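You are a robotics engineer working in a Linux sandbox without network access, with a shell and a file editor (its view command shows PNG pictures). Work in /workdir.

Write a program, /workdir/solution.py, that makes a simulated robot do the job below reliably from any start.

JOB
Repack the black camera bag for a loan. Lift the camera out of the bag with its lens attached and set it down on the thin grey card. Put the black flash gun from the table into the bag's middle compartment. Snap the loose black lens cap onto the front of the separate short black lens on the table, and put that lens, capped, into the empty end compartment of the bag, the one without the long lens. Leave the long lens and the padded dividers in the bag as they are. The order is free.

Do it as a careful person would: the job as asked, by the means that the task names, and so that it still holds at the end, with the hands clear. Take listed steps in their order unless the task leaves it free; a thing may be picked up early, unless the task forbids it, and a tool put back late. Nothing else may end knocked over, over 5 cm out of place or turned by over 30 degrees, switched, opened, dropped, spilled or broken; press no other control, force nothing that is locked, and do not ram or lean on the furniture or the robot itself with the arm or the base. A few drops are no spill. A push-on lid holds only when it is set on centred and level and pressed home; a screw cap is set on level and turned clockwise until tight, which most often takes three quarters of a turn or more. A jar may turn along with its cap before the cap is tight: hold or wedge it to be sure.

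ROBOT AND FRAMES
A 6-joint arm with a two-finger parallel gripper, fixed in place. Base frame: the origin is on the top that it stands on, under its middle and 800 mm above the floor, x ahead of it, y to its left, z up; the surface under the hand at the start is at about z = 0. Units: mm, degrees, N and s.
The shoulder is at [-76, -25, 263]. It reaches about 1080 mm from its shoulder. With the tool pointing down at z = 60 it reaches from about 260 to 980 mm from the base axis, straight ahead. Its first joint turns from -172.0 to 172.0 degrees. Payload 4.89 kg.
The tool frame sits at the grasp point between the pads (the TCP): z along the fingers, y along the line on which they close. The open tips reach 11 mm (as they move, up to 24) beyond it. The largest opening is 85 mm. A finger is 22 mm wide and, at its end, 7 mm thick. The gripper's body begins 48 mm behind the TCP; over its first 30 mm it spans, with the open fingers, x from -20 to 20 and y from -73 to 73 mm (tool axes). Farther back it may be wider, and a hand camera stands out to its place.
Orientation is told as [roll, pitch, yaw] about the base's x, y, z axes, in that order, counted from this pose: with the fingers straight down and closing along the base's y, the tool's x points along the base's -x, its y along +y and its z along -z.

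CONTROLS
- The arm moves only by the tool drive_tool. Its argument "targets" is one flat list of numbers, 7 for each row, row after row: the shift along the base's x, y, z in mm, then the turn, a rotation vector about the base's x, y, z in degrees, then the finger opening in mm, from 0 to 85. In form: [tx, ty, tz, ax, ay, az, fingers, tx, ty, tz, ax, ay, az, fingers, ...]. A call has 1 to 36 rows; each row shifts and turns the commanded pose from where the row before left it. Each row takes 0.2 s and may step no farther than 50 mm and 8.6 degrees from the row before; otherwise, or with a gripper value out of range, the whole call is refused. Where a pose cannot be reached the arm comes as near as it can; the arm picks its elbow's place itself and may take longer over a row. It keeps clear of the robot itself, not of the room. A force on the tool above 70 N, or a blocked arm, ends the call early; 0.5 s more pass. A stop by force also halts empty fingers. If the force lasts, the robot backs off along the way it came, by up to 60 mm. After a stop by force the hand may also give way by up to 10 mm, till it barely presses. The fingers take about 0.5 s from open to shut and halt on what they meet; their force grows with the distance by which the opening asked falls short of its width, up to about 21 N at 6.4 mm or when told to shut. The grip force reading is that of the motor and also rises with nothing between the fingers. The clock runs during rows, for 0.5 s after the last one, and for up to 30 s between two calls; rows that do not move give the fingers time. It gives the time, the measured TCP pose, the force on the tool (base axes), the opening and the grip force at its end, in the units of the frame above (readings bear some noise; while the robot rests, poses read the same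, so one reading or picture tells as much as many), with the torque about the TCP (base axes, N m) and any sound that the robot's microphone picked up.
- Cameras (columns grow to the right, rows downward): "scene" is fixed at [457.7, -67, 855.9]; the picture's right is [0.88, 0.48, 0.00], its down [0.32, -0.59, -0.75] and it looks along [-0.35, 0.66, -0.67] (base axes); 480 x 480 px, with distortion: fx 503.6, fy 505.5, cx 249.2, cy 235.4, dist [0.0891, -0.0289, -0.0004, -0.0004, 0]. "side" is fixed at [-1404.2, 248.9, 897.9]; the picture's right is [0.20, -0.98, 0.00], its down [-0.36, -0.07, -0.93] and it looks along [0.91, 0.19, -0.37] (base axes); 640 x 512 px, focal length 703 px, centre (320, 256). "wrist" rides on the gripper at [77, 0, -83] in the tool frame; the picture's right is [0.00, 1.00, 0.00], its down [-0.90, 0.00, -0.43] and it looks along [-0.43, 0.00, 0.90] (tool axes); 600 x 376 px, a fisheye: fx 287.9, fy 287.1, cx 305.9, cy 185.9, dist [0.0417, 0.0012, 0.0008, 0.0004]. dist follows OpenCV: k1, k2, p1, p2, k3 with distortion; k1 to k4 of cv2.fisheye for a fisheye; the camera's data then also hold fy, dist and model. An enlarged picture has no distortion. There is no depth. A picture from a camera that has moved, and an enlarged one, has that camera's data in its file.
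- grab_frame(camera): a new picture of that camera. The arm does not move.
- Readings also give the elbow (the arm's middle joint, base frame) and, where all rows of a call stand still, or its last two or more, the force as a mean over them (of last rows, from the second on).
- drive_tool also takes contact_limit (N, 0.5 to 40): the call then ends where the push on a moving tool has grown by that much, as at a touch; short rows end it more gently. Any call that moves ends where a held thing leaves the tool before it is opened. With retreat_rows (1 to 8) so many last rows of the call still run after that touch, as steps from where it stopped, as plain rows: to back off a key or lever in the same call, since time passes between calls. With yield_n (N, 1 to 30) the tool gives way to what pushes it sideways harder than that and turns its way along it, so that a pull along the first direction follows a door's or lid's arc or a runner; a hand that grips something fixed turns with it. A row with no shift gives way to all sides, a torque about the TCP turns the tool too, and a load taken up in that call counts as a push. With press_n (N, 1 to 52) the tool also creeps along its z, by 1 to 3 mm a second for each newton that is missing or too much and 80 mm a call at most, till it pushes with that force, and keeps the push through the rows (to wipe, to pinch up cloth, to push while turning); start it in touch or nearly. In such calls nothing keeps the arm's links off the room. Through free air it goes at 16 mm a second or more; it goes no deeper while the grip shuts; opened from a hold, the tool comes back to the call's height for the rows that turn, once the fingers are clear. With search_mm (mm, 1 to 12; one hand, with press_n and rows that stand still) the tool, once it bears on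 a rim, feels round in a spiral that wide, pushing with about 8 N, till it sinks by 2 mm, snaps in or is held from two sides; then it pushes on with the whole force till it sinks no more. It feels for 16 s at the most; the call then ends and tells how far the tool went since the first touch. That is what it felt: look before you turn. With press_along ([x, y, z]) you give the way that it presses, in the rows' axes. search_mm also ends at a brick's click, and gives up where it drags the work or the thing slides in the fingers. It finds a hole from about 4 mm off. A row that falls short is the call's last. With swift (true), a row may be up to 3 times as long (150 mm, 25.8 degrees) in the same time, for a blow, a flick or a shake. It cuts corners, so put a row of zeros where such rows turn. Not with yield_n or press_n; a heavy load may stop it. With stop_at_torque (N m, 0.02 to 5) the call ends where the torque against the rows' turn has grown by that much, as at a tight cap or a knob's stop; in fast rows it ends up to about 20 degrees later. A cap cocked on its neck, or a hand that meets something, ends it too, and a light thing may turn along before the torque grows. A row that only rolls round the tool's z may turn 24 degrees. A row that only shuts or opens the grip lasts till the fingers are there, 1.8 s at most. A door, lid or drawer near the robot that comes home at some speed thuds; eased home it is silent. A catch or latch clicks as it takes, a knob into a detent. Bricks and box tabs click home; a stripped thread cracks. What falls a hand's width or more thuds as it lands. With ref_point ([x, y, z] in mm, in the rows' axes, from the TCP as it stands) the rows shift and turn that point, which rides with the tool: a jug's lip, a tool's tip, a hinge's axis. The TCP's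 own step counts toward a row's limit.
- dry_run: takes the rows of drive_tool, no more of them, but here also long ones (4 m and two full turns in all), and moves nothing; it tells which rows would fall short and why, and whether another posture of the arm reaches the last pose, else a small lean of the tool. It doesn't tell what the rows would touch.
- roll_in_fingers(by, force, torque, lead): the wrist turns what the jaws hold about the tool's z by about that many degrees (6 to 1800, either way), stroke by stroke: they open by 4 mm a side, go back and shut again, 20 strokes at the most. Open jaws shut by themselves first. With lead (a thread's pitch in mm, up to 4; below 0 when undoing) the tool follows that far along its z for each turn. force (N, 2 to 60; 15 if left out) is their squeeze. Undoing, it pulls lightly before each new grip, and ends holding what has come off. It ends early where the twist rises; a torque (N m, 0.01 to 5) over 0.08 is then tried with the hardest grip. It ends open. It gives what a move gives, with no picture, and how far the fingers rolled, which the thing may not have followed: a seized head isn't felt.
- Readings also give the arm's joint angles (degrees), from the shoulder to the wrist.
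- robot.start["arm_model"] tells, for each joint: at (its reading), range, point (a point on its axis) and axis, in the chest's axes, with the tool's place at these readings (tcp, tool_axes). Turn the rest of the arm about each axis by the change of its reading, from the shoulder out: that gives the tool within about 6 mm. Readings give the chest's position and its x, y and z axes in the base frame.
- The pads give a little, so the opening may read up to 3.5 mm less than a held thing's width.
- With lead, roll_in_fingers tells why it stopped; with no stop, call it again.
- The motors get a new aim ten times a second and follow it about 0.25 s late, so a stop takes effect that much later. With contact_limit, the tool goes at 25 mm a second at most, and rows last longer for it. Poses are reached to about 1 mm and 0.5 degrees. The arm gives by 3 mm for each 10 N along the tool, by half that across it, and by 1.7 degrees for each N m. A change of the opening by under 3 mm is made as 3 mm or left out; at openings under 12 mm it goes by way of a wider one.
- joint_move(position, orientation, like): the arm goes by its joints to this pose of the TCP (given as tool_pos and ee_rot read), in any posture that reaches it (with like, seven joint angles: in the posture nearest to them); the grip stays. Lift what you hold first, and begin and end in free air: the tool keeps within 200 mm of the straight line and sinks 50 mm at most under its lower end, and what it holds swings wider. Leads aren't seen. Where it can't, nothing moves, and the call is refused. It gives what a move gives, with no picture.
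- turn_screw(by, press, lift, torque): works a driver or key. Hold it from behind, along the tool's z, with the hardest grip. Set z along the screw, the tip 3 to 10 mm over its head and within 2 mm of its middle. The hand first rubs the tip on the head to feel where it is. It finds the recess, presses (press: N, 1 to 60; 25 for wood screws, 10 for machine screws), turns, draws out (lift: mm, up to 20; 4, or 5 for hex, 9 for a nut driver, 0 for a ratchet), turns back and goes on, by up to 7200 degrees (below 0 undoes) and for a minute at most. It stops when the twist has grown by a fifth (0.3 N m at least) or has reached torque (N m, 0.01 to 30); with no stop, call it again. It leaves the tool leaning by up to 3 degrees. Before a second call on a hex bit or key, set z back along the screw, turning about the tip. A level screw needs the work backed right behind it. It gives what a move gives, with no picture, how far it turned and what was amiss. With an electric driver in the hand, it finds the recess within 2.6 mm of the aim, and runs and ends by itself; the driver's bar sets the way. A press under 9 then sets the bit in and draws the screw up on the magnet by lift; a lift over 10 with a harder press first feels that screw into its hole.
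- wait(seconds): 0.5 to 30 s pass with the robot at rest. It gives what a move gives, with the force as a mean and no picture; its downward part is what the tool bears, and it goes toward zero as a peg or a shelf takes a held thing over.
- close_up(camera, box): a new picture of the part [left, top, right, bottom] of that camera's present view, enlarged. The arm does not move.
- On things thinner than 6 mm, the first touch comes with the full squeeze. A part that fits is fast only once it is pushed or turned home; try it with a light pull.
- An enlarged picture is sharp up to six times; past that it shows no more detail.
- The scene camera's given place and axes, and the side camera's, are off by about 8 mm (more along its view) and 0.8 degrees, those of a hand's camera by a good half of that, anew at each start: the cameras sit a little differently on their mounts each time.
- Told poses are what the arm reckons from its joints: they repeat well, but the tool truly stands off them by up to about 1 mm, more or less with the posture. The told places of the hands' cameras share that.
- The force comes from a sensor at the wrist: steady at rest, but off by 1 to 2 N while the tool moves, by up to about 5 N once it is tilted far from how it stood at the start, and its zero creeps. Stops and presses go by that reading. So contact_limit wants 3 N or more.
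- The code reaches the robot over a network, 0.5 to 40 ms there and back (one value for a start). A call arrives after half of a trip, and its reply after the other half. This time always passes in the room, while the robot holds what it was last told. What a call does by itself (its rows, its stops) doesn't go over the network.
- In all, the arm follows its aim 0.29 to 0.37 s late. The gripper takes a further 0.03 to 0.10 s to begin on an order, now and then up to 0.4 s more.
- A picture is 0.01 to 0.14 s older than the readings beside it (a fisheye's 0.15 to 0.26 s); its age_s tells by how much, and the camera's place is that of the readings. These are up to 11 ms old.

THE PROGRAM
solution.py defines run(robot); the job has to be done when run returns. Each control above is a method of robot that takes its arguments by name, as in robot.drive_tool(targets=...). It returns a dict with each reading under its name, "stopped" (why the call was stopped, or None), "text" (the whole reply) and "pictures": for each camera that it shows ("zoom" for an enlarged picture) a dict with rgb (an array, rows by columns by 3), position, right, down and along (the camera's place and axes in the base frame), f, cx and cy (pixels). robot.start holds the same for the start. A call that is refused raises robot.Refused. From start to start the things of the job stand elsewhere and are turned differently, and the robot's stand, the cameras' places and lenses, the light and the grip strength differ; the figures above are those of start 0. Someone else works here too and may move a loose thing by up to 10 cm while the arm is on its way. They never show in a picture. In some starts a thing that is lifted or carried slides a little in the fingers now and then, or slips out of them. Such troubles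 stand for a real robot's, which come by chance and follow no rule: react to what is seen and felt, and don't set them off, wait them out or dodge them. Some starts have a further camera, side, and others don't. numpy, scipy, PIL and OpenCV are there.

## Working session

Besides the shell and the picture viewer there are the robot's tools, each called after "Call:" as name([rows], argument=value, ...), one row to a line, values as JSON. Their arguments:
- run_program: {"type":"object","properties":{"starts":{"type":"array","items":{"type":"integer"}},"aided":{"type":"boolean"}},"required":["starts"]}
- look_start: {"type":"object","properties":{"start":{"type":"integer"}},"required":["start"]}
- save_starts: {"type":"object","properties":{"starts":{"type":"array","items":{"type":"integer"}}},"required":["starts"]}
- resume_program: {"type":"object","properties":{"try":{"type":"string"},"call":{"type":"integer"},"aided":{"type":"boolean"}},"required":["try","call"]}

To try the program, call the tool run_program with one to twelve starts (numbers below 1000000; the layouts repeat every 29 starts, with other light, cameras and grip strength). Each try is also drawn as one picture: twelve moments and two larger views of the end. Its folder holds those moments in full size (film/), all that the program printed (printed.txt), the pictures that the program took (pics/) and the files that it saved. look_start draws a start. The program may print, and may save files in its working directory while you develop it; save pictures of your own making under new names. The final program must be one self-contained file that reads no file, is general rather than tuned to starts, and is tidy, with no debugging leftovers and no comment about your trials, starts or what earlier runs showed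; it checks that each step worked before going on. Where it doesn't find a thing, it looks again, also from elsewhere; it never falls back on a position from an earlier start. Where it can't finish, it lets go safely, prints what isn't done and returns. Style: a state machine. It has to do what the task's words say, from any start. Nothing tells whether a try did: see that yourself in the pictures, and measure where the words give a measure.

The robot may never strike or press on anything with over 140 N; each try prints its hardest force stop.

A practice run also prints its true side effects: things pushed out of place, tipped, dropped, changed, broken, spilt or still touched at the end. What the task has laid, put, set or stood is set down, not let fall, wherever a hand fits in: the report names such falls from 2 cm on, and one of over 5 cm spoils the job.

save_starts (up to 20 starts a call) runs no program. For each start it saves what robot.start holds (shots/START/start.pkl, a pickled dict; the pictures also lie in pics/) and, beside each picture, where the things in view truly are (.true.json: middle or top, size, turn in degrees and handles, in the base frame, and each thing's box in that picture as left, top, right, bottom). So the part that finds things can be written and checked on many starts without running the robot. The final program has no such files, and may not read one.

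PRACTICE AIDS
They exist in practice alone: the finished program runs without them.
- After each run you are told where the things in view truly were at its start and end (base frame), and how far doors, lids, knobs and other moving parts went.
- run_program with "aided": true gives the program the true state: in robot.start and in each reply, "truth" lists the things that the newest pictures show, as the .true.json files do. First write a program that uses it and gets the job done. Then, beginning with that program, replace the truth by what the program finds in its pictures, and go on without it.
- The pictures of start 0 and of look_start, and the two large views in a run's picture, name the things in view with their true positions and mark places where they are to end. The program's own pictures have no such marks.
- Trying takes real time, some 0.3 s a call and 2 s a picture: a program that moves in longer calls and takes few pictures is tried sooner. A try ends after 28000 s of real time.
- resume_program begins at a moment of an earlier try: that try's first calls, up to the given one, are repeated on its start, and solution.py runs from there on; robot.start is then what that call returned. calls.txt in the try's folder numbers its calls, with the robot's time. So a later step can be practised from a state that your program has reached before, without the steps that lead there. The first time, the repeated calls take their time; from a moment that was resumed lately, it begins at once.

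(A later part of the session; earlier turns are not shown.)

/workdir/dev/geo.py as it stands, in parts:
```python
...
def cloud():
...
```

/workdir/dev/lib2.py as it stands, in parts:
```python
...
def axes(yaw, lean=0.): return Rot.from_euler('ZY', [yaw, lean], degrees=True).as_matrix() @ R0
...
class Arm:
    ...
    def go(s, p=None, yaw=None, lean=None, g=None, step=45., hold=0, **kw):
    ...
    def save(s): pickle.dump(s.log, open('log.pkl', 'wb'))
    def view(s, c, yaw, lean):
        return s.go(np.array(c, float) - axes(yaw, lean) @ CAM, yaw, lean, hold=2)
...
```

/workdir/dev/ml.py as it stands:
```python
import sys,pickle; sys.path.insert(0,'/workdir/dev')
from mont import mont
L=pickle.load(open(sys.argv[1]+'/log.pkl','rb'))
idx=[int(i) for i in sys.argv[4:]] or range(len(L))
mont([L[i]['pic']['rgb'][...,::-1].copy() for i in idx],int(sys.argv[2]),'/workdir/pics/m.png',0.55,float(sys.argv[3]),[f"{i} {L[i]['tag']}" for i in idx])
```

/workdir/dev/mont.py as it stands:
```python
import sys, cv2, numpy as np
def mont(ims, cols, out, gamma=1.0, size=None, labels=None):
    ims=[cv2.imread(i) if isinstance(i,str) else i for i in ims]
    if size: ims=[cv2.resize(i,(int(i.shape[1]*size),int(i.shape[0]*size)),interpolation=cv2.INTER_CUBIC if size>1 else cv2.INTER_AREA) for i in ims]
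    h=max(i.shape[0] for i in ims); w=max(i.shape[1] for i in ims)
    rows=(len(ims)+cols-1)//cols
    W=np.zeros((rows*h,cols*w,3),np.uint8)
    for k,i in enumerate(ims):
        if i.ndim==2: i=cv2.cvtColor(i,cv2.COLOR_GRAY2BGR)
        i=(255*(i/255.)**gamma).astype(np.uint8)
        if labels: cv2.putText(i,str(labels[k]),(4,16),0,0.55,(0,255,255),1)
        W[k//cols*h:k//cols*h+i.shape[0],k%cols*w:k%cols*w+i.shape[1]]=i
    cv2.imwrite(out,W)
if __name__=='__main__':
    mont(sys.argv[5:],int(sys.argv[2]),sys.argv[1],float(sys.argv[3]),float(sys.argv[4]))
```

```bash
cd /workdir; grep -n -i "reach" runs/011_start0/calls.txt | cut -c1-500; head -12 runs/011_start0/calls.txt | cut -c1-200; python3 dev/ml.py runs/011_start10 4 0.7
```

```text
1 1.1 s drive_tool
2 4.3 s drive_tool
3 4.3 s grab_frame
4 6.8 s drive_tool
5 6.8 s grab_frame
6 10.5 s drive_tool
7 10.5 s grab_frame
8 13.5 s drive_tool
9 13.5 s grab_frame
10 15.6 s drive_tool
11 15.6 s grab_frame
12 19.9 s drive_tool
```

View /workdir/pics/m.png

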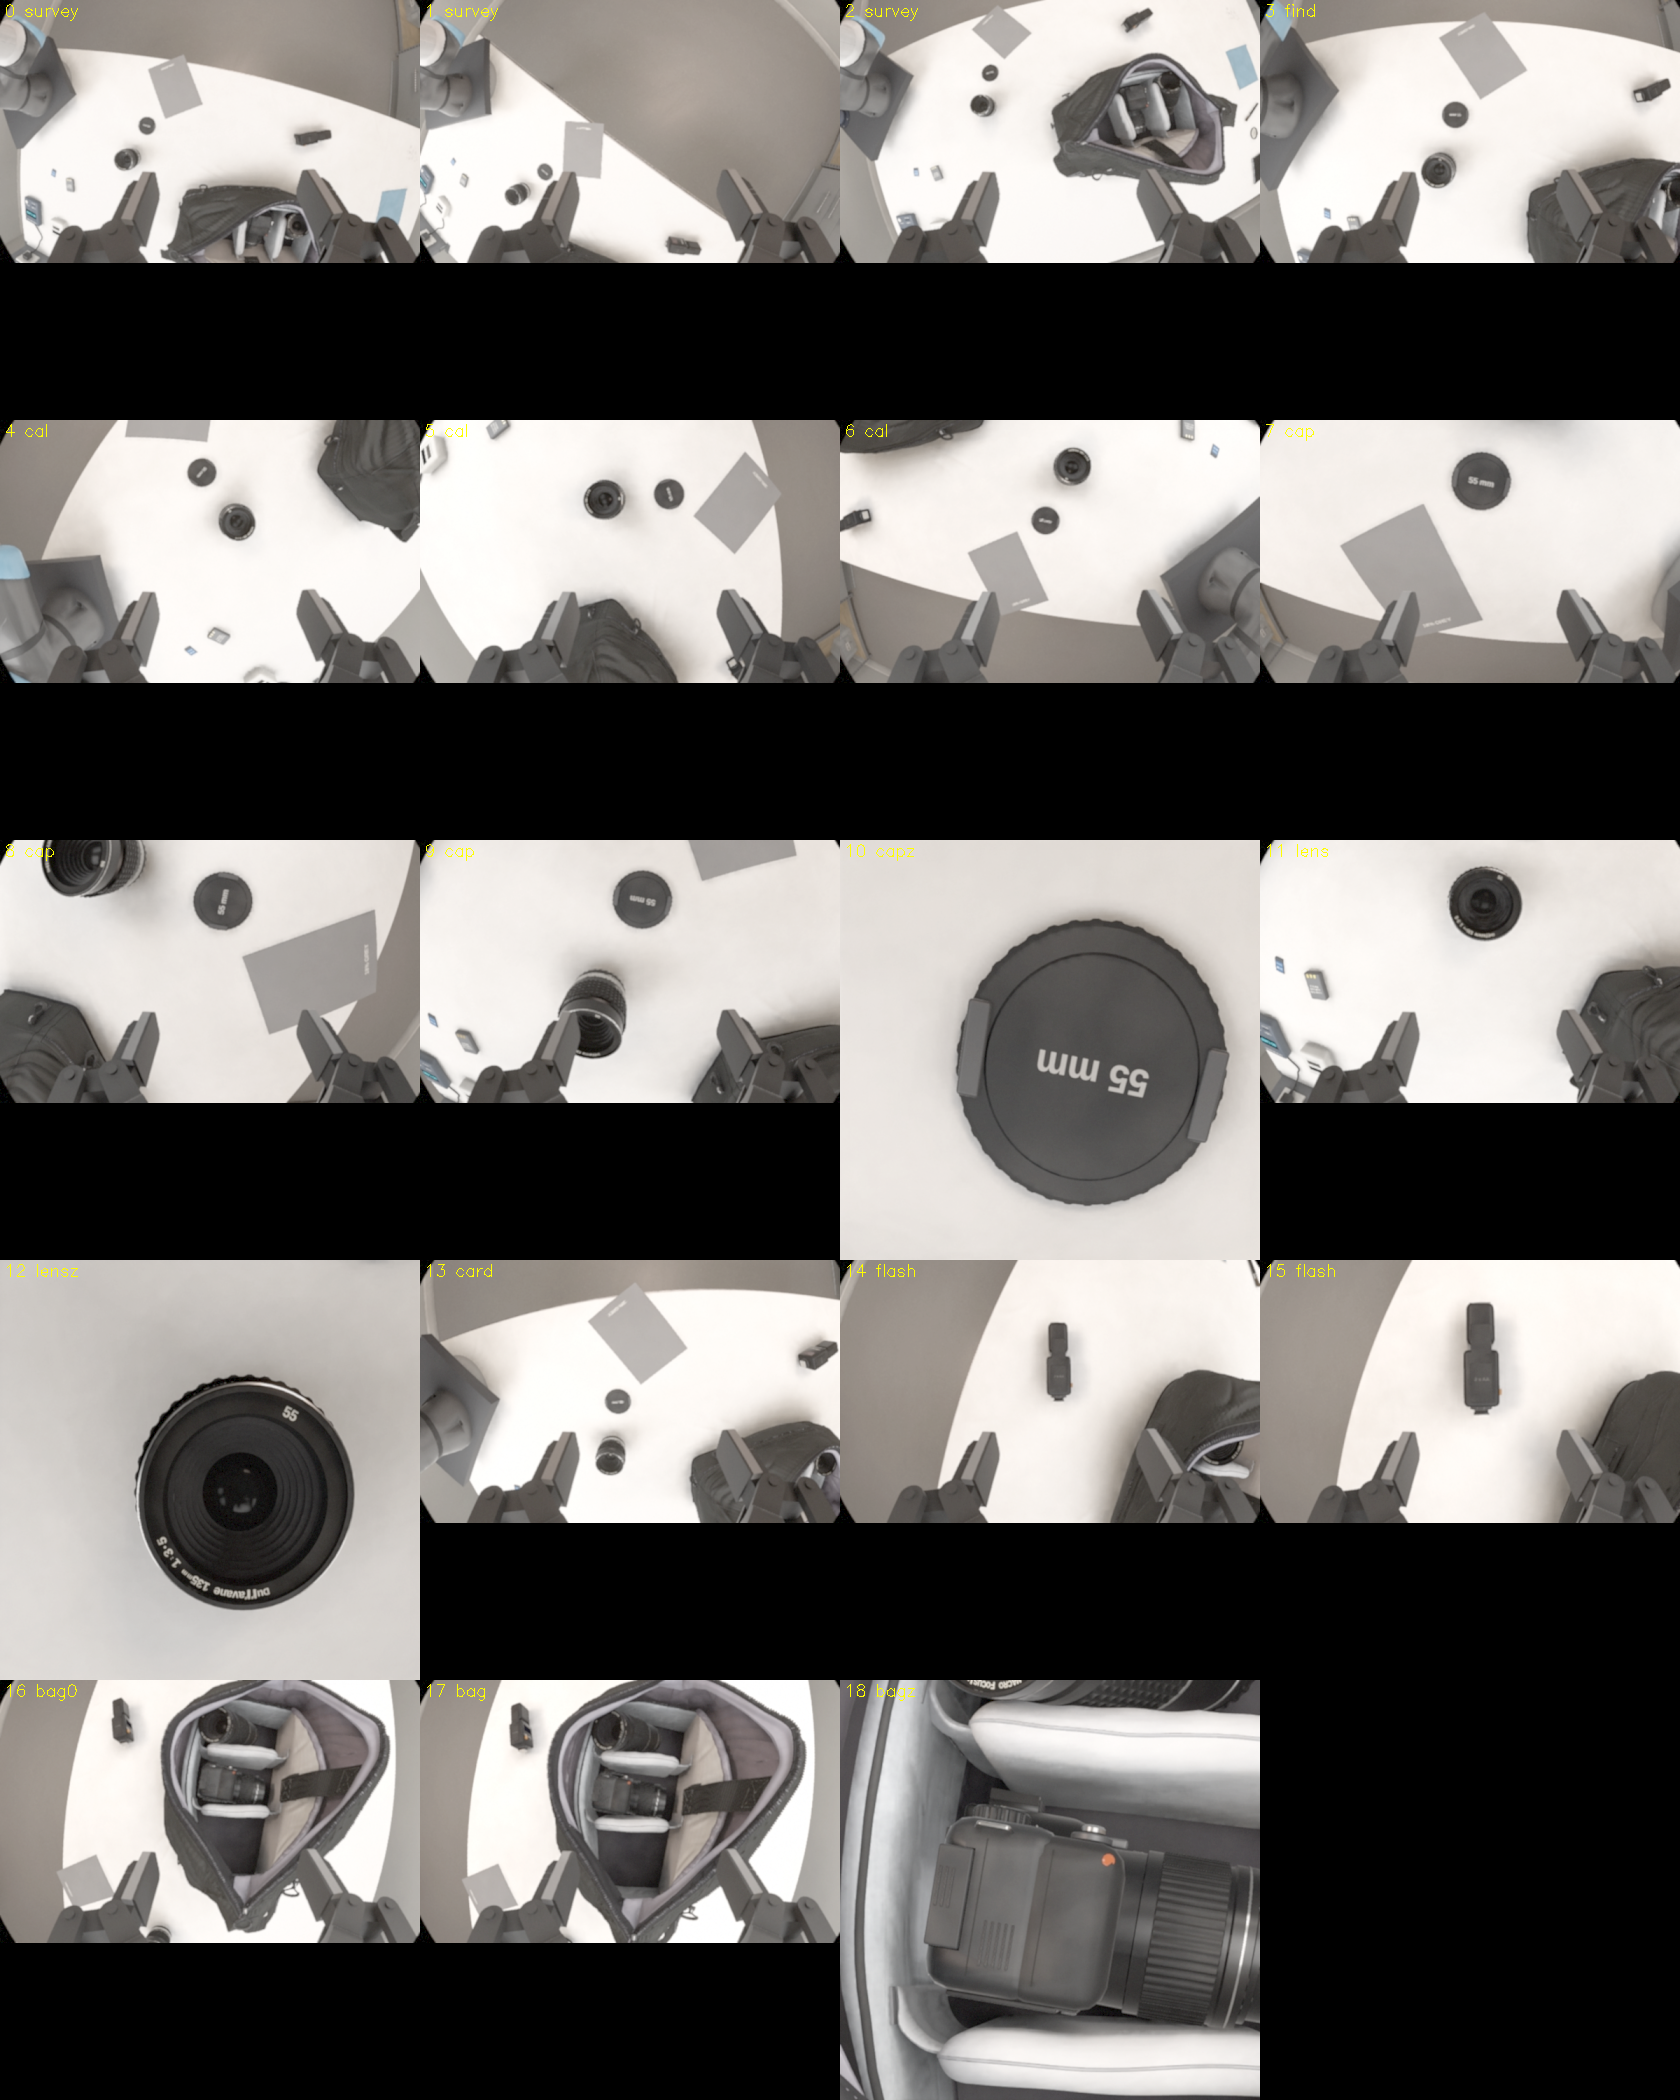

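```bash
cd /workdir; cat > dev/d2.py <<'E'
def run(robot):
    a = Arm(robot); first = True
    a.go([60, 520, 400], 75, 0)
    for lean in (0, 12, 25, -14):
      for z in (20, 150, 330):
        line = []
        for dy in (-160, -120, -80, -40, 0, 40, 80, 120, 160):
            rows = []; R = a.R
            for k in (1, 2):
                Q = axes(75+dy*k/2, lean*k/2); rows.append([0, 0, (z-400)/2, *Rot.from_matrix(Q@R.T).as_rotvec(degrees=True), 85]); R = Q
            rows += [[0, -10, 0, 0, 0, 0, 85]]*30
            r = robot.dry_run(targets=[float(v) for row in rows for v in row])
            if first: print(r['text'][:700], {k: str(v)[:100] for k, v in r.items() if k != 'text'}); first = False
            import re
            m = re.search(r'rows? (\d+)', r['text'].split('would fall short')[-1]) if 'would fall short' in r['text'] else None
            line.append(520-10*(int(m.group(1))-2) if m else 0)
        print(lean, z, line)
E
cat dev/lib2.py dev/d2.py > solution.py
```

```text
(no output)
```

Call:
run_program(starts=[0], aided=true)

```text
start 0: the program ran to its end; ended at 3 s after 109 calls; force stops 0; side effects: none; picture: runs/012_start0/film.png
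truly, at the start (base frame, mm): reflex camera middle [267.0, 805.0, 74.0], turned -139.0 degrees; grey card middle [52.0, 722.0, 1.0], turned 179.0 degrees; flash gun middle [2.0, 917.0, 30.0], turned -56.0 degrees; fixed telephoto lens middle [261.0, 385.0, 42.0], turned 111.0 degrees
truly, at the end (base frame, mm): reflex camera middle [267.0, 805.0, 74.0], turned -139.0 degrees; grey card middle [52.0, 722.0, 1.0], turned 179.0 degrees; flash gun middle [2.0, 917.0, 30.0], turned -56.0 degrees; fixed telephoto lens middle [261.0, 385.0, 42.0], turned 111.0 degrees; zip pull middle [341.0, 593.0, 231.0], turned -84.0 degrees; zip pull middle [212.0, 620.0, 60.0], turned -169.0 degrees; fifty-five millimetre lens cap middle [70.0, 400.0, 2.0], turned -90.0 degrees; zip pull middle [290.0, 560.0, 49.0], turned -91.0 degrees; card door middle [244.0, 797.0, 136.0], turned to -0.0 degrees (shut 0.0, open 120.0); focus ring middle [261.0, 385.0, 51.0], turned to 0.0 degrees (shut 0.0, open 150.0); zip pull middle [416.0, 641.0, 205.0], turned -70.0 degrees
truly, parts that move: card door turns from 0 (shut) to 120 (open) degrees: -0 at the start, -0 to -0 on the way, -0 at the end; focus ring turns from 0 (shut) to 150 (open) degrees: 0 at the start, 0 to 0 on the way, 0 at the end
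would fall short: row 26, 27, 28, 29, 30, 31, 32 (row 26: the arm would meet the robot's body; short by 5.0 mm and 0.0 degrees; another posture of the arm reaches the last pose) {'stopped': 'None', 'would fall short': "row 26, 27, 28, 29, 30, 31, 32 (row 26: the arm would meet the robot's body; short by 5.0 mm and 0.0", 'truth': "[{'name': 'reflex camera', 'centre': [267.0, 805.0, 74.0], 'size': [123.0, 84.0, 70.0], 'yaw': -139.", 'pictures': '{}'}
0 20 [280, 280, 280, 280, 280, 280, 280, 280, 280]
0 150 [280, 280, 280, 280, 280, 280, 280, 280, 280]
0 330 [380, 380, 380, 380, 380, 380, 380, 380, 380]
12 20 [320, 310, 270, 240, 220, 230, 250, 290, 310]
12 150 [310, 300, 280, 260, 240, 240, 260, 280, 290]
12 330 [420, 410, 380, 350, 330, 340, 370, 400, 420]
25 20 [370, 340, 260, 0, 0, 0, 220, 280, 340]
25 150 [350, 310, 260, 0, 0, 0, 230, 260, 330]
25 330 [450, 430, 370, 310, 270, 300, 350, 410, 450]
-14 20 [0, 230, 270, 300, 330, 330, 300, 250, 260]
-14 150 [230, 240, 270, 280, 300, 310, 300, 270, 260]
-14 330 [320, 350, 390, 420, 430, 420, 400, 360, 330]
```

```bash
cd /workdir; cat > dev/p1.py <<'E'
import math
from collections import namedtuple

import cv2
import numpy as np
from scipy import ndimage
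from scipy.optimize import least_squares
from scipy.spatial.transform import Rotation

def spin(angle):
    c, s = math.cos(math.radians(angle)), math.sin(math.radians(angle))
    return np.array([[c, -s, 0.0], [s, c, 0.0], [0.0, 0.0, 1.0]])

def block(xs, ys, zs):
    return np.array([(x, y, z) for x in xs for y in ys for z in zs], float)

def drum(radius, bottom, top):
    angles = np.linspace(0, 2 * math.pi, 48, endpoint=False)
    return np.array([(radius * math.cos(a), radius * math.sin(a), z) for a in angles for z in (bottom, top)])

Shape = namedtuple('Shape', 'name parts tones girth yaws')
CAP = Shape('cap', [drum(29.9, 0, 4)], (0, .4), (20, 42), [0])
LENS = Shape('lens', [drum(29.5, 0, 84), drum(33, 38, 64)], (0, .4), (22, 55), [0])
FLASH = Shape('flash', [block((-39, 20), (-19, 19), (0, 60)), block((25, 73), (-15, 15), (4, 56)), block((-50, 48), (-10, 10), (20, 40))], (0, .4), (14, 55), range(0, 360, 30))
CARD = Shape('card', [block((-90, 90), (-65, 65), (0, 2))], (.3, .75), (45, 80), range(0, 180, 30))

def place(points, pose):
    return points @ spin(pose[3]).T + pose[:3]

def tip_length(opening):
    return math.sqrt(57.5 ** 2 - (opening / 2 - 5.7) ** 2) - 33

class View:
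    def __init__(self, picture, mount, tcp, tool, opening):
        self.picture, self.mount = picture, mount
        self.told_axes = np.column_stack([picture[k] for k in ('right', 'down', 'along')])
        self.grey = cv2.GaussianBlur(np.asarray(picture['rgb'], np.float32).mean(2), (0, 0), 0.6)
        self.white = np.percentile(self.grey, 90)
        free = np.zeros(self.grey.shape, np.uint8)
        free[3:-3, 3:-3] = 1
        half, tip = opening / 2, tip_length(opening)
        profile = ((half - 6, tip + 6), (half + 20, tip + 6), (half + 42, tip - 50), (80, -70), (0, -62), (half - 6, tip - 45))
        for side in (-1, 1):
            finger = np.array([(x, side * y, z) for x in (-19, 19) for y, z in profile]) @ tool.T + tcp
            cv2.fillConvexPoly(free, cv2.convexHull(self.project(finger).astype(np.int32)), 0)
        self.free = free

    def local(self, points, mount=None):
        mount = self.mount if mount is None else mount
        told = (np.asarray(points, float) - self.picture['position']) @ self.told_axes
        return (told - mount[:3]) @ Rotation.from_rotvec(mount[3:], degrees=True).as_matrix()

    def project(self, points, mount=None):
        picture, q = self.picture, self.local(points, mount)
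        if picture.get('model') == 'fisheye':
            radius = np.hypot(q[..., 0], q[..., 1]) + 1e-9
            angle = np.arctan2(radius, q[..., 2])
            scale = angle * np.polyval([*picture['dist'][3::-1], 1], angle ** 2) / radius
        else:
            scale = 1 / q[..., 2]
        focal = picture['f'], picture.get('fy', picture['f'])
        return q[..., :2] * scale[..., None] * focal + (picture['cx'], picture['cy'])

    def sample(self, pixels):
        maps = pixels[..., 0].astype(np.float32), pixels[..., 1].astype(np.float32)
        return cv2.remap(self.grey, *maps, cv2.INTER_LINEAR) / self.white, cv2.remap(self.free, *maps, cv2.INTER_NEAREST) > 0

    def plan(self, centre, half, cell, yaw=0):
        steps = np.arange(-half, half + cell / 2, cell)
        grid = np.stack(np.broadcast_arrays(steps[:, None], steps[None, :], 0.0), -1) @ spin(yaw).T + centre
        return (grid, *self.sample(self.project(grid)))

def outline(view, shape, pose):
    hulls = []
    for part in shape.parts:
        q = view.local(place(part, pose))
        flat = (300 * q[:, :2] / np.maximum(q[:, 2:], 1)).astype(np.float32)
        order = cv2.convexHull(flat, returnPoints=False)[:, 0]
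        hulls.append((part[order], flat[order]))
    points, ahead = [], []
    for corners, flat in hulls:
        ring = np.c_[corners, flat][[*range(len(flat)), 0]]
        run = np.r_[0, np.cumsum(np.linalg.norm(np.diff(ring[:, :3], axis=0), axis=1))]
        at = np.arange(1.0, run[-1] - 1, 3.0)
        here, there = (np.column_stack([np.interp(s, run, column) for column in ring.T]) for s in (at, at + 0.3))
        q = view.local(place(here[:, :3], pose))
        spots = 300 * q[:, :2] / np.maximum(q[:, 2:], 1)
        bare = [all(other is flat or cv2.pointPolygonTest(other, tuple(spot), False) < 0 for _, other in hulls) for spot in spots]
        points.append(here[bare, :3]); ahead.append(there[bare, :3])
    points = np.vstack(points)
    pixels = view.project(place(points, pose))
    along = view.project(place(np.vstack(ahead), pose)) - pixels
    normals = along[:, ::-1] * (1, -1) / (np.linalg.norm(along, axis=1, keepdims=True) + 1e-9)
    return points, pixels, normals

Edges = namedtuple('Edges', 'points pixels normals support seen')

def find_edges(view, shape, pose, span):
    points, pixels, normals = outline(view, shape, pose)
    steps = np.arange(-span - 3, span + 3.25, 0.5)
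    tone, free = view.sample(pixels[:, None] + steps[:, None] * normals[:, None])
    inner, outer = tone[:, 2:-10], np.minimum(tone[:, 10:-2], tone[:, 12:])
    rise = (tone[:, 8:-4] - tone[:, 4:-8]) * (outer > 0.55) * (inner < shape.tones[1] + 0.1) * (inner < 0.8 * outer)
    rise *= free[:, :-12] & free[:, 12:]
    best = np.argmax(rise * (1 - 0.3 * np.abs(steps[6:-6]) / span), axis=1)
    rows = np.arange(len(points))
    near = best[:, None] + np.arange(2, 11)
    slope = np.maximum(tone[rows[:, None], near + 1] - tone[rows[:, None], near - 1], 0) ** 2
    offset = (slope * steps[near]).sum(1) / (slope.sum(1) + 1e-9)
    found = rise[rows, best] > 0.07
    support = np.mean(found & (np.abs(offset) < 1.3))
    return Edges(points[found], (pixels + offset[:, None] * normals)[found], normals[found], support, free[:, len(steps) // 2].mean())

def misfit(view, edges, pose, mount=None):
    return ((view.project(place(edges.points, pose), mount) - edges.pixels) * edges.normals).sum(1)

def fit(view, shape, pose, spans=(10, 10, 6, 4, 3, 2)):
    pose = np.array(pose, float)
    steps = np.eye(4)[[0, 1, 3] if len(shape.yaws) > 1 else [0, 1]]
    for span in spans:
        edges = find_edges(view, shape, pose, span)
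        if len(edges.points) < 10:
            return pose, 0.0
        error = misfit(view, edges, pose)
        slopes = np.column_stack([misfit(view, edges, pose + step) - error for step in steps])
        change = np.zeros(len(steps))
        for _ in range(4):
            weighted = slopes.T / (1 + ((error + slopes @ change) / (0.3 * span)) ** 2)
            change = -np.linalg.solve(weighted @ slopes + 0.02 * np.eye(len(steps)), weighted @ error)
        pose += change @ steps
    return pose, find_edges(view, shape, pose, 2).support

def peaks(grid, mask, girth, cell):
    depth = ndimage.distance_transform_edt(mask) * cell
    smooth = ndimage.gaussian_filter(depth, 1.5)
    top = (smooth == ndimage.maximum_filter(smooth, 9)) & (depth > girth[0]) & (depth < girth[1])
    return grid[top][np.argsort(-depth[top])]

def table_things(view, z, tones):
    cell = 4
    grid, tone, free = view.plan(np.array([*view.picture['position'][:2], z]), 800, cell)
    white = ndimage.binary_opening(free & (tone > 0.7), iterations=2)
    labels, count = ndimage.label(white)
    table = np.zeros(tone.shape, np.uint8)
    if count:
        sizes = np.bincount(labels.ravel())[1:]
        big = np.isin(labels, 1 + np.flatnonzero(sizes > 0.15 * sizes.max()))
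        cv2.fillConvexPoly(table, cv2.convexHull(cv2.findNonZero(big.astype(np.uint8))), 1)
    mask = (table > 0) & free & (tone > tones[0]) & (tone < tones[1])
    return grid, ndimage.binary_closing(mask, iterations=2), cell

def detect(view, shape):
    height = max(part[:, 2].max() for part in shape.parts)
    grid, mask, cell = table_things(view, height / 2, shape.tones)
    best = None, 0.0
    for x, y, _ in peaks(grid, mask, shape.girth, cell)[:25]:
        if not 250 < math.hypot(x - 60, y) < 1120:
            continue
        for yaw in shape.yaws:
            pose, support = fit(view, shape, (x, y, 0, yaw))
            if support > best[1]:
                best = pose, support
    return best
E
cat > dev/tp.py <<'E'
import sys,pickle,time; sys.path.insert(0,'/workdir/dev')
from p1 import *
N={'cap':'fifty-five millimetre lens cap','lens':'fixed telephoto lens','flash':'flash gun','card':'grey card'}
for r in sys.argv[1:]:
    L=pickle.load(open(r+'/log.pkl','rb')); T=L[-1]['truth']
    for i,e in enumerate(L):
        if e['pic'].get('model')!='fisheye': continue
        v=View(e['pic'],np.zeros(6),e['pos'],e['rot'],e['opening']); out=[]; t0=time.time()
        for sh in (CAP,LENS,FLASH,CARD):
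            p,s=detect(v,sh)
            out.append(f"{sh.name} {s:.2f} {np.linalg.norm(p[:2]-T[N[sh.name]]['centre'][:2]):4.0f}"+(f" {p[3]%360:3.0f}" if len(sh.yaws)>1 else '') if p is not None else f'{sh.name} -        ')
        print(i,e['tag'][:4],' | '.join(out),round(time.time()-t0,1))
E
python3 dev/tp.py runs/011_start10 runs/011_start13
```

```text
0 surv cap 1.00    6 | lens 0.33  120 | flash 0.58   12  68 | card 0.86    8 348 0.4
1 surv cap -         | lens -         | flash -         | card 0.56    8 348 0.1
2 surv cap 1.00    6 | lens 0.92    7 | flash 0.79   14  69 | card 0.85    7 348 1.0
3 find cap 1.00    8 | lens 0.86    9 | flash 0.75   13  65 | card 0.86    9 348 0.7
4 cal cap 1.00    8 | lens 1.00    9 | flash 0.39  566 125 | card -         0.5
5 cal cap 1.00    8 | lens 1.00    7 | flash 0.36  566 118 | card 0.85   10 348 0.6
6 cal cap 1.00    7 | lens 1.00    7 | flash 0.49    3  65 | card 0.23   39 168 0.6
7 cap cap 0.95    8 | lens -         | flash 0.08  529 127 | card -         0.2
8 cap cap 0.97    8 | lens 0.08   18 | flash 0.19  570 318 | card 0.27   41 168 0.4
9 cap cap 0.97    8 | lens 0.37   10 | flash 0.17  556 149 | card -         0.4
11 lens cap -         | lens 0.57   10 | flash 0.14  575 235 | card -         0.3
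13 card cap 1.00    8 | lens 0.84    9 | flash 0.59   12  65 | card 0.87    9 348 0.7
14 flas cap 0.24  508 | lens -         | flash 0.73    8  67 | card -         0.4
15 flas cap 0.23  504 | lens 0.10  597 | flash 0.30   34 241 | card -         0.4
16 bag0 cap 0.51  520 | lens 0.31  574 | flash 0.69    8  69 | card 0.04  759 117 0.8
17 bag cap 0.35  518 | lens 0.25  573 | flash 0.64    7  69 | card -         0.7
0 surv cap 1.00    5 | lens 1.00    6 | flash 0.83    4 113 | card 1.00    5 333 0.9
1 surv cap 0.85    6 | lens 0.20  165 | flash 0.33 1108 352 | card 0.99    7 333 0.7
2 surv cap 1.00    5 | lens 0.90    4 | flash 0.30  550  31 | card -         0.4
3 find cap 1.00    4 | lens 0.91    7 | flash 0.66    8 110 | card 0.78    4 333 0.7
4 cal cap 1.00    2 | lens 0.86    4 | flash 0.29  545  96 | card -         0.4
5 cal cap 1.00    3 | lens 0.79    3 | flash 0.28  550  97 | card 0.49    4 333 0.6
6 cal cap 1.00    4 | lens 0.85    1 | flash 0.70    6 110 | card 0.49    3 333 0.6
7 cap cap 0.58    1 | lens -         | flash 0.09  520   3 | card 0.46    1 333 0.3
8 cap cap 0.55    2 | lens 0.37    1 | flash 0.24  561  39 | card -         0.4
9 cap cap 0.55    1 | lens 0.30   10 | flash 0.26  544  22 | card 0.49    7 333 0.4
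11 lens cap -         | lens 0.48    1 | flash 0.11  565 305 | card -         0.3
13 card cap 1.00    4 | lens 0.59    5 | flash 0.64    9 109 | card 0.78    2 334 0.9
14 flas cap 0.27  509 | lens -         | flash 0.72    4 112 | card -         0.2
15 flas cap 0.17  597 | lens 0.08  534 | flash 0.57    3 112 | card -         0.4
16 bag0 cap 0.54  521 | lens 0.31  556 | flash 0.58    5 114 | card -         0.5
17 bag cap 0.35  519 | lens 0.25  554 | flash 0.54    6 115 | card -         0.4
```

```bash
cd /workdir; cat > dev/tc.py <<'E'
import sys,pickle,time; sys.path.insert(0,'/workdir/dev')
from p1 import *
from mont import mont
N={'cap':'fifty-five millimetre lens cap','lens':'fixed telephoto lens','flash':'flash gun','card':'grey card'}
def calib(V,shapes,T,extra=True):
    m=np.zeros(6); S=[]; poses={}
    for sh in shapes:
        for v in V:
            v.mount=m; p,s=detect(v,sh)
            if s>.45 and np.linalg.norm(p[:2]-T[N[sh.name]]['centre'][:2])<20: S.append([v,sh,p]); poses.setdefault(sh.name,p.copy())
    names=list(poses); x=np.r_[m,np.concatenate([poses[n][[0,1,3]] for n in names]),0,0,0,0]
    P=lambda x,n:np.insert(x[6+3*names.index(n):][:3],2,0)
    for it in range(3):
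        E=[(v,sh,find_edges(v,sh,p if it==0 else P(x,sh.name),3)) for v,sh,p in S]; x0=x.copy()
        def f(x):
            r=[]
            for v,sh,e in E:
                sc=1+(x[-4+['cap','lens','card'].index(sh.name)]/100 if extra else 0)
                r.append(misfit(v,e._replace(points=e.points*[sc,sc,1]),P(x,sh.name),x[:6])+(x[-1] if extra else 0))
            return np.concatenate(r+[(x-x0)*.01])
        s=least_squares(f,x,loss='soft_l1',f_scale=.4); x=s.x
        for v in V: v.mount=x[:6]
    print('mount',x[:6].round(2),'scale/bias',x[-4:].round(2),'med',np.median(abs(s.fun)).round(2),{n:(P(x,n)[:2]-T[N[n]]['centre'][:2]).round(1).tolist() for n in names})
    return x[:6]
def overlay(v,sh,p,k=4,h=70):
    pts,pix,n=outline(v,sh,p); c=pix.mean(0)
    M=np.array([[k,0,k*(h-c[0])],[0,k,k*(h-c[1])]]); im=cv2.warpAffine(v.picture['rgb'][...,::-1].copy(),M,(2*h*k,2*h*k),flags=cv2.INTER_CUBIC)
    for q in pix@M[:,:2].T+M[:,2]: cv2.circle(im,(int(round(q[0])),int(round(q[1]))),1,(0,0,255),-1)
    return im
if __name__=='__main__':
  out={}
  for r in sys.argv[1:]:
    L=pickle.load(open(r+'/log.pkl','rb')); T=L[-1]['truth']
    W={i:View(e['pic'],np.zeros(6),e['pos'],e['rot'],e['opening']) for i,e in enumerate(L) if e['pic'].get('model')=='fisheye'}
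    m=calib([W[i] for i in W if i<14],(CAP,CARD),T); out[r]=m
    calib([W[i] for i in W if i<14],(CAP,CARD),T,False)
    calib([W[i] for i in (0,2,7,8,9)],(CAP,CARD),T,False)
    calib([W[i] for i in (4,5,6)],(CAP,LENS),T,False)
  pickle.dump(out,open('dev/mounts.pkl','wb'))
E
python3 dev/tc.py runs/011_start0 runs/011_start10 runs/011_start13
cat > dev/to.py <<'E'
from tc import *
M=pickle.load(open('dev/mounts.pkl','rb')); ims=[]
for r in ('runs/011_start0','runs/011_start10'):
    L=pickle.load(open(r+'/log.pkl','rb')); T=L[-1]['truth']
    V=lambda i:View(L[i]['pic'],M[r],L[i]['pos'],L[i]['rot'],L[i]['opening'])
    for i in (9,11,13): ims.append(overlay(V(i),LENS,np.array([*T[N['lens']]['centre'][:2],0,0]),3,70))
    for i in (13,15,17): ims.append(overlay(V(i),FLASH,np.array([*T[N['flash']]['centre'][:2],0,T[N['flash']]['yaw']+167]),2 if i==15 else 5,105 if i==15 else 42))
mont(ims,3,'pics/m.png',.6)
E
python3 dev/to.py
```

```text
mount [ 3.21  6.21  3.97 -0.35 -0.13 -0.36] scale/bias [ 0.85 -0.    0.17 -0.32] med 0.15 {'cap': [-0.1, -1.1], 'card': [0.2, -1.3]}
mount [ 3.15  6.6   3.35 -0.31 -0.11 -0.37] scale/bias [0. 0. 0. 0.] med 0.21 {'cap': [-0.1, -1.1], 'card': [0.0, -0.9]}
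mount [ 2.88  7.06  4.13 -0.13  0.08 -0.63] scale/bias [0. 0. 0. 0.] med 0.15 {'cap': [-0.1, -0.9], 'card': [-2.2, -0.2]}
mount [ 3.44  7.16  3.59 -0.15  0.54 -2.83] scale/bias [0. 0. 0. 0.] med 0.18 {'cap': [-0.3, -5.5], 'lens': [0.4, 3.0]}
mount [-8.92 -2.62  2.97 -0.5   0.15  0.26] scale/bias [ 1.2   0.    0.65 -0.51] med 0.09 {'cap': [0.4, 0.0], 'card': [0.2, 0.9]}
mount [-9.03 -2.03  2.15 -0.44  0.18  0.22] scale/bias [0. 0. 0. 0.] med 0.19 {'cap': [0.4, 0.0], 'card': [-0.1, 1.2]}
mount [-8.75 -2.2   2.76 -0.42  0.13  0.18] scale/bias [0. 0. 0. 0.] med 0.2 {'cap': [0.4, -0.0], 'card': [-0.6, 0.9]}
mount [-8.43 -4.16  2.38 -0.57 -2.08  8.25] scale/bias [0. 0. 0. 0.] med 0.13 {'cap': [8.0, 3.7], 'lens': [-6.2, -3.4]}
mount [ 0.73  1.26 -5.78 -0.4   0.16 -0.18] scale/bias [ 0.24  0.   -0.16 -0.24] med 0.12 {'cap': [0.1, 0.2], 'card': [0.0, -0.1]}
mount [ 0.61  1.79 -6.7  -0.34  0.2  -0.21] scale/bias [0. 0. 0. 0.] med 0.2 {'cap': [0.1, 0.1], 'card': [-0.3, 0.4]}
mount [ 0.63  1.97 -6.86 -0.32  0.23 -0.32] scale/bias [0. 0. 0. 0.] med 0.15 {'cap': [0.1, 0.3], 'card': [-0.7, 0.6]}
mount [-0.5   1.17 -7.41 -0.45  1.22 -3.33] scale/bias [0. 0. 0. 0.] med 0.17 {'cap': [0.7, -5.6], 'lens': [-0.3, 5.4]}
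```

View /workdir/pics/m.png

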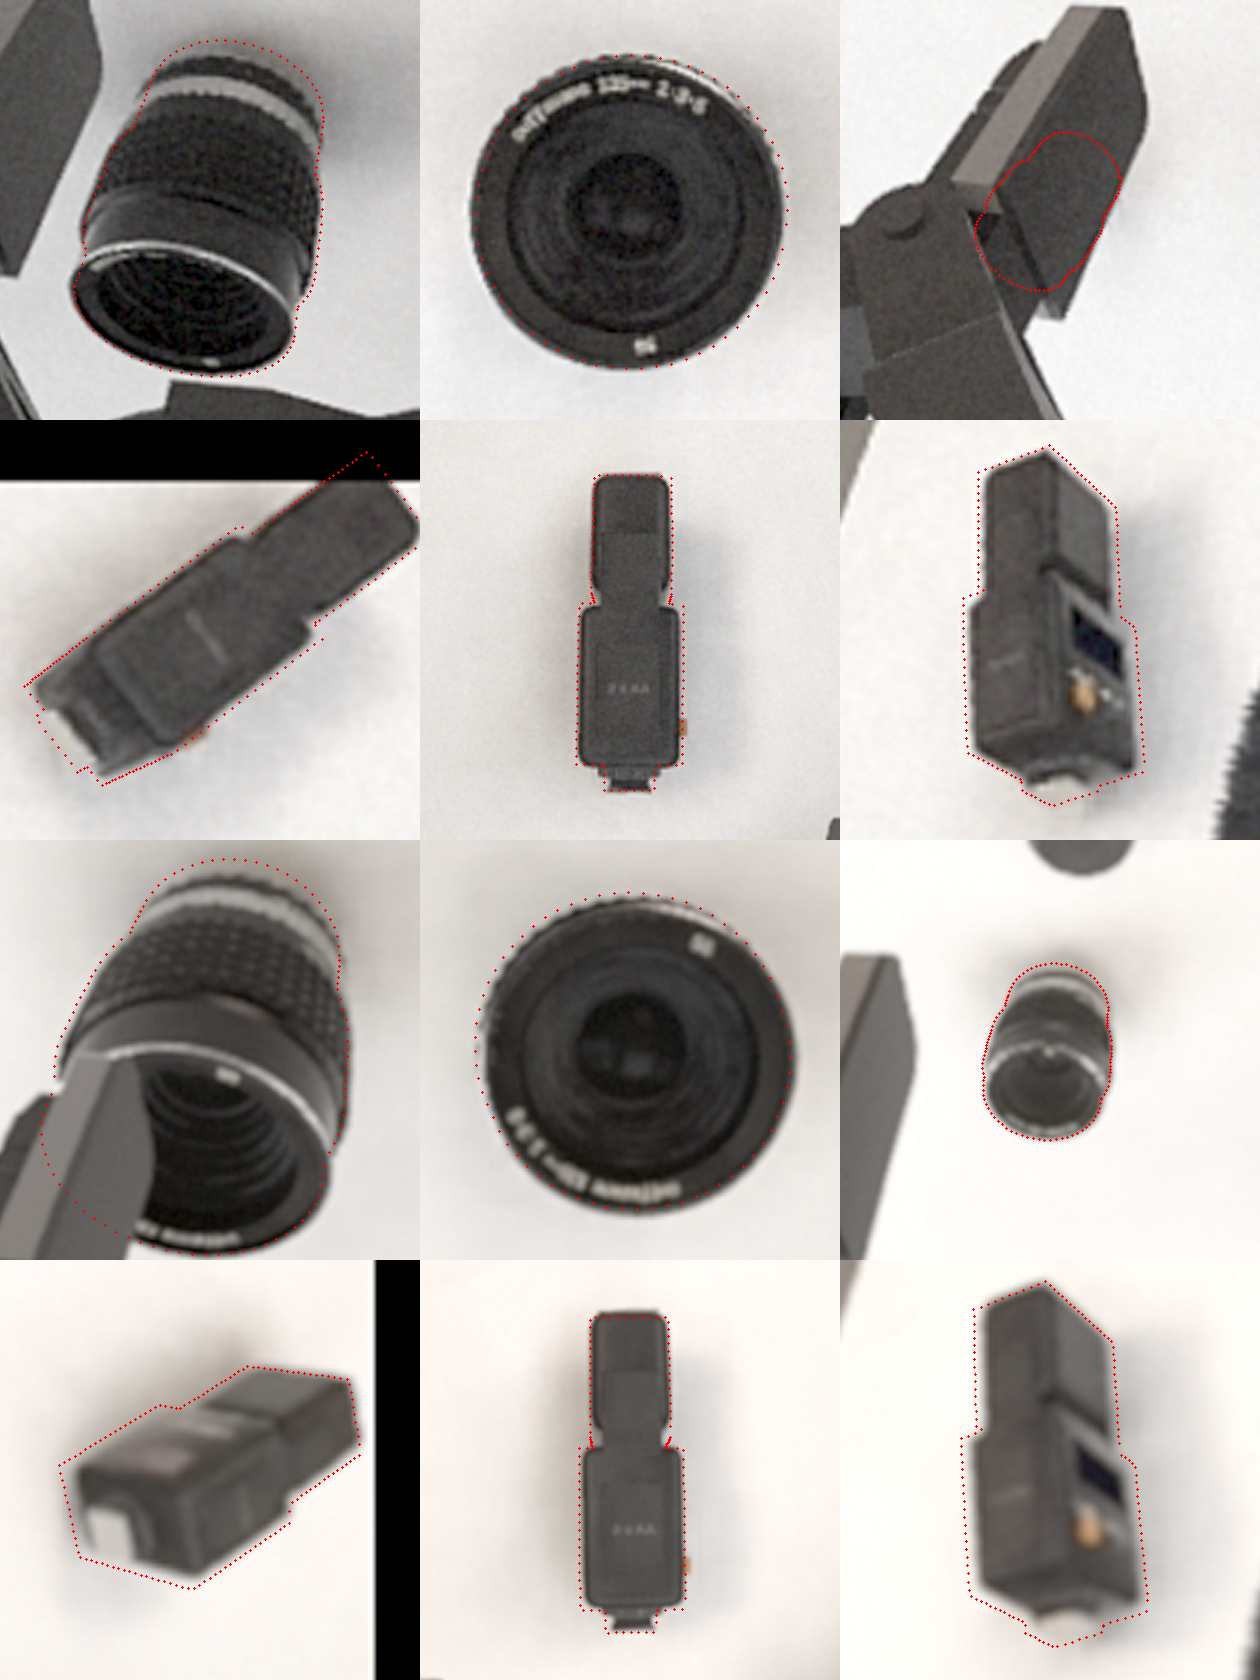

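```bash
cd /workdir; python3 - <<'E'
s=open('dev/p1.py').read()
s=s.replace('''def block(xs, ys, zs):
    return np.array([(x, y, z) for x in xs for y in ys for z in zs], float)
''','''def block(xs, ys, zs, bevel=0.0):
    corners = np.array([(x, y, z) for x in xs for y in ys for z in zs], float)
    inward = np.sign(corners.mean(0) - corners) * bevel
    return np.vstack([corners + inward * (1 - axis) for axis in np.eye(3)])
''')
s=s.replace("self.grey = cv2.GaussianBlur(np.asarray(picture['rgb'], np.float32).mean(2), (0, 0), 0.6)",
"self.grey = cv2.GaussianBlur(np.asarray(picture['rgb'], np.float32).mean(2) ** 2, (0, 0), 0.6) ** 0.5")
s=s.replace("np.maximum(tone[rows[:, None], near + 1] - tone[rows[:, None], near - 1], 0) ** 2","np.maximum(tone[rows[:, None], near + 1] ** 2 - tone[rows[:, None], near - 1] ** 2, 0) ** 2")
s=s.replace("near = best[:, None] + np.arange(2, 11)","near = best[:, None] + np.arange(2, 12)")
open('dev/p1.py','w').write(s)
E
python3 dev/tc.py runs/011_start0 runs/011_start10 runs/011_start13 | awk 'NR%4==1'
cat > dev/ts.py <<'E'
from tc import *
M=pickle.load(open('dev/mounts.pkl','rb'))
def lens(q): return LENS._replace(parts=[drum(q[0],66,84),drum(q[1],q[2],q[3]),drum(q[4],q[5],66)])
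def flash(q): return FLASH._replace(parts=[block((q[0],q[1]),(-q[2],q[2]),(0,60),q[3]),block((q[4],q[5]),(-q[6],q[6]),(30-q[7],30+q[7]),q[3]),block((q[8],48),(-q[9],q[9]),(30-q[10],30+q[10]),1)])
for mk,q,base in ((lens,[29.5,33,38,62,29.5,8],LENS),(flash,[-39,20,19,2.5,25,73,15,26,-48,10,12],FLASH)):
    S=[]
    for r in M:
        L=pickle.load(open(r+'/log.pkl','rb')); T=L[-1]['truth'][N[base.name]]
        for e in L:
            if e['pic'].get('model')!='fisheye': continue
            v=View(e['pic'],M[r],e['pos'],e['rot'],e['opening']); p0=np.array([*T['centre'][:2],0,T['yaw']+167])
            p,s=fit(v,mk(q),p0,(3,3,2))
            if s>.5 and find_edges(v,mk(q),p,2).seen>.95 and np.linalg.norm(p-p0)<4: S.append((r,v,p0,p))
    off={r:np.median([p-p0 for a,v,p0,p in S if a==r],0) for r in M}; print(len(S),{k:v.round(1) for k,v in off.items()})
    def cost(q):
        c=0
        for r,v,p0,p in S:
            e=find_edges(v,mk(q),p0+off[r],3); n=len(outline(v,mk(q),p0+off[r])[0]); m=misfit(v,e,p0+off[r]); c+=(np.log1p((m/.7)**2).sum()+2.5*(n-len(m)))/n
        return c/len(S)
    q=np.array(q,float); best=cost(q); print(best)
    for st in (2,1,.5,.25):
        for i in range(len(q)):
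            for sg in (1,-1):
                while True:
                    t=q.copy(); t[i]+=sg*st; c=cost(t)
                    if c<best-1e-3: q,best=t,c
                    else: break
    print(q,best,[round(fit(v,mk(q),p,(3,2))[1],2) for r,v,p0,p in S])
E
python3 dev/ts.py
```

```text
mount [ 3.2   6.23  3.88 -0.35 -0.13 -0.36] scale/bias [ 1.08 -0.   -0.1  -0.09] med 0.15 {'cap': [-0.1, -1.1], 'card': [0.2, -1.3]}
mount [-8.94 -2.6   2.9  -0.5   0.15  0.26] scale/bias [ 1.63 -0.    0.32 -0.19] med 0.08 {'cap': [0.4, 0.0], 'card': [0.3, 0.9]}
mount [ 0.72  1.27 -5.82 -0.39  0.16 -0.18] scale/bias [ 0.73 -0.   -0.31 -0.01] med 0.11 {'cap': [0.1, 0.1], 'card': [0.1, -0.1]}
17 {'runs/011_start0': array([-0.1, -1.1,  0. ,  0. ]), 'runs/011_start10': array([1. , 0.7, 0. , 0. ]), 'runs/011_start13': array([0. , 0.1, 0. , 0. ])}
0.5066357496960707
[30.25 33.25 31.25 64.   29.5   6.  ] 0.3021405545306505 [np.float64(1.0), np.float64(1.0), np.float64(0.95), np.float64(0.89), np.float64(0.95), np.float64(0.91), np.float64(1.0), np.float64(1.0), np.float64(1.0), np.float64(0.94), np.float64(1.0), np.float64(1.0), np.float64(0.99), np.float64(0.96), np.float64(0.97), np.float64(0.96), np.float64(1.0)]
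20 {'runs/011_start0': array([-0.8,  0.1,  0. ,  0.3]), 'runs/011_start10': array([1.1, 2.4, 0. , 0.3]), 'runs/011_start13': array([-0.6,  1.1,  0. ,  0.4])}
0.6913780010008304
[-41.    19.5   18.75   3.5   26.5   75.5   15.25  25.75 -43.5   13.
  22.5 ] 0.45779822478886 [np.float64(0.95), np.float64(0.93), np.float64(0.85), np.float64(0.91), np.float64(0.91), np.float64(0.92), np.float64(0.91), np.float64(0.96), np.float64(0.91), np.float64(0.9), np.float64(0.87), np.float64(0.96), np.float64(0.91), np.float64(0.96), np.float64(0.91), np.float64(0.8), np.float64(0.91), np.float64(0.92), np.float64(0.92), np.float64(0.92)]
```

```bash
cd /workdir; python3 - <<'E'
s=open('dev/p1.py').read()
import re
s=s.replace("[drum(29.9, 0, 4)]","[drum(30.1, 0, 4)]").replace("[drum(29.5, 0, 84), drum(33, 38, 64)]","[drum(30.2, 60, 84), drum(33.2, 31, 64), drum(29.5, 6, 40)]")
s=s.replace("[block((-39, 20), (-19, 19), (0, 60)), block((25, 73), (-15, 15), (4, 56)), block((-50, 48), (-10, 10), (20, 40))]","[block((-40, 20), (-19, 19), (0, 60), 3.5), block((26, 75), (-15, 15), (4, 56), 3.5), block((-44, 48), (-13, 13), (8, 52), 1)]")
open('dev/p1.py','w').write(s)
E
cat > dev/tb.py <<'E'
from tc import *
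M=pickle.load(open('dev/mounts.pkl','rb')); ims=[]; acc=[]
for r in M:
    L=pickle.load(open(r+'/log.pkl','rb')); T=L[-1]['truth']['reflex camera']; th=T['yaw']+139
    o=np.array([*T['centre'][:2],0])+spin(th)@[43,0,0]
    e=L[17]; v=View(e['pic'],M[r],e['pos'],e['rot'],e['opening'])
    g,t,f=v.plan(o+[0,0,142],280,1,th); acc.append(t/np.percentile(t[180:400,130:430],95))
    im=cv2.cvtColor((np.clip(acc[-1],0,1)**.7*255*(.6+.4*f)).astype(np.uint8),cv2.COLOR_GRAY2BGR)
    for k in range(-250,251,50): cv2.line(im,(280+k,0),(280+k,8),(0,0,255)); cv2.line(im,(0,280+k),(8,280+k),(0,0,255))
    ims.append(im)
np.save('dev/bagplan.npy',np.mean(acc,0))
import geo
P=geo.cloud()-[310,805,0]
for r,i in (('runs/011_start10',2),('runs/011_start13',0),('runs/011_start0',2)):
    L=pickle.load(open(r+'/log.pkl','rb')); T=L[-1]['truth']['reflex camera']; th=T['yaw']+139
    o=np.array([*T['centre'][:2],0])+spin(th)@[43,0,0]
    e=L[i]; v=View(e['pic'],M[r],e['pos'],e['rot'],e['opening'])
    g,t,f=v.plan(o+[0,0,120],280,1,th)
    im=cv2.cvtColor((np.clip(t,0,1)**.7*255*(.6+.4*f)).astype(np.uint8),cv2.COLOR_GRAY2BGR)
    h=cv2.convexHull(P[:,[1,0]].astype(np.int32)+280); cv2.polylines(im,[h],True,(0,0,255)); ims.append(im)
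print((cv2.approxPolyDP(h,5,True)[:,0,::-1]-280).tolist())
mont(ims,3,'pics/m.png')
E
python3 dev/tb.py
```

```text
[[75, 201], [114, 183], [165, 99], [171, -11], [105, -251], [48, -260], [-83, -248], [-122, -194], [-152, -5], [-137, 96], [-92, 168], [27, 210]]
```

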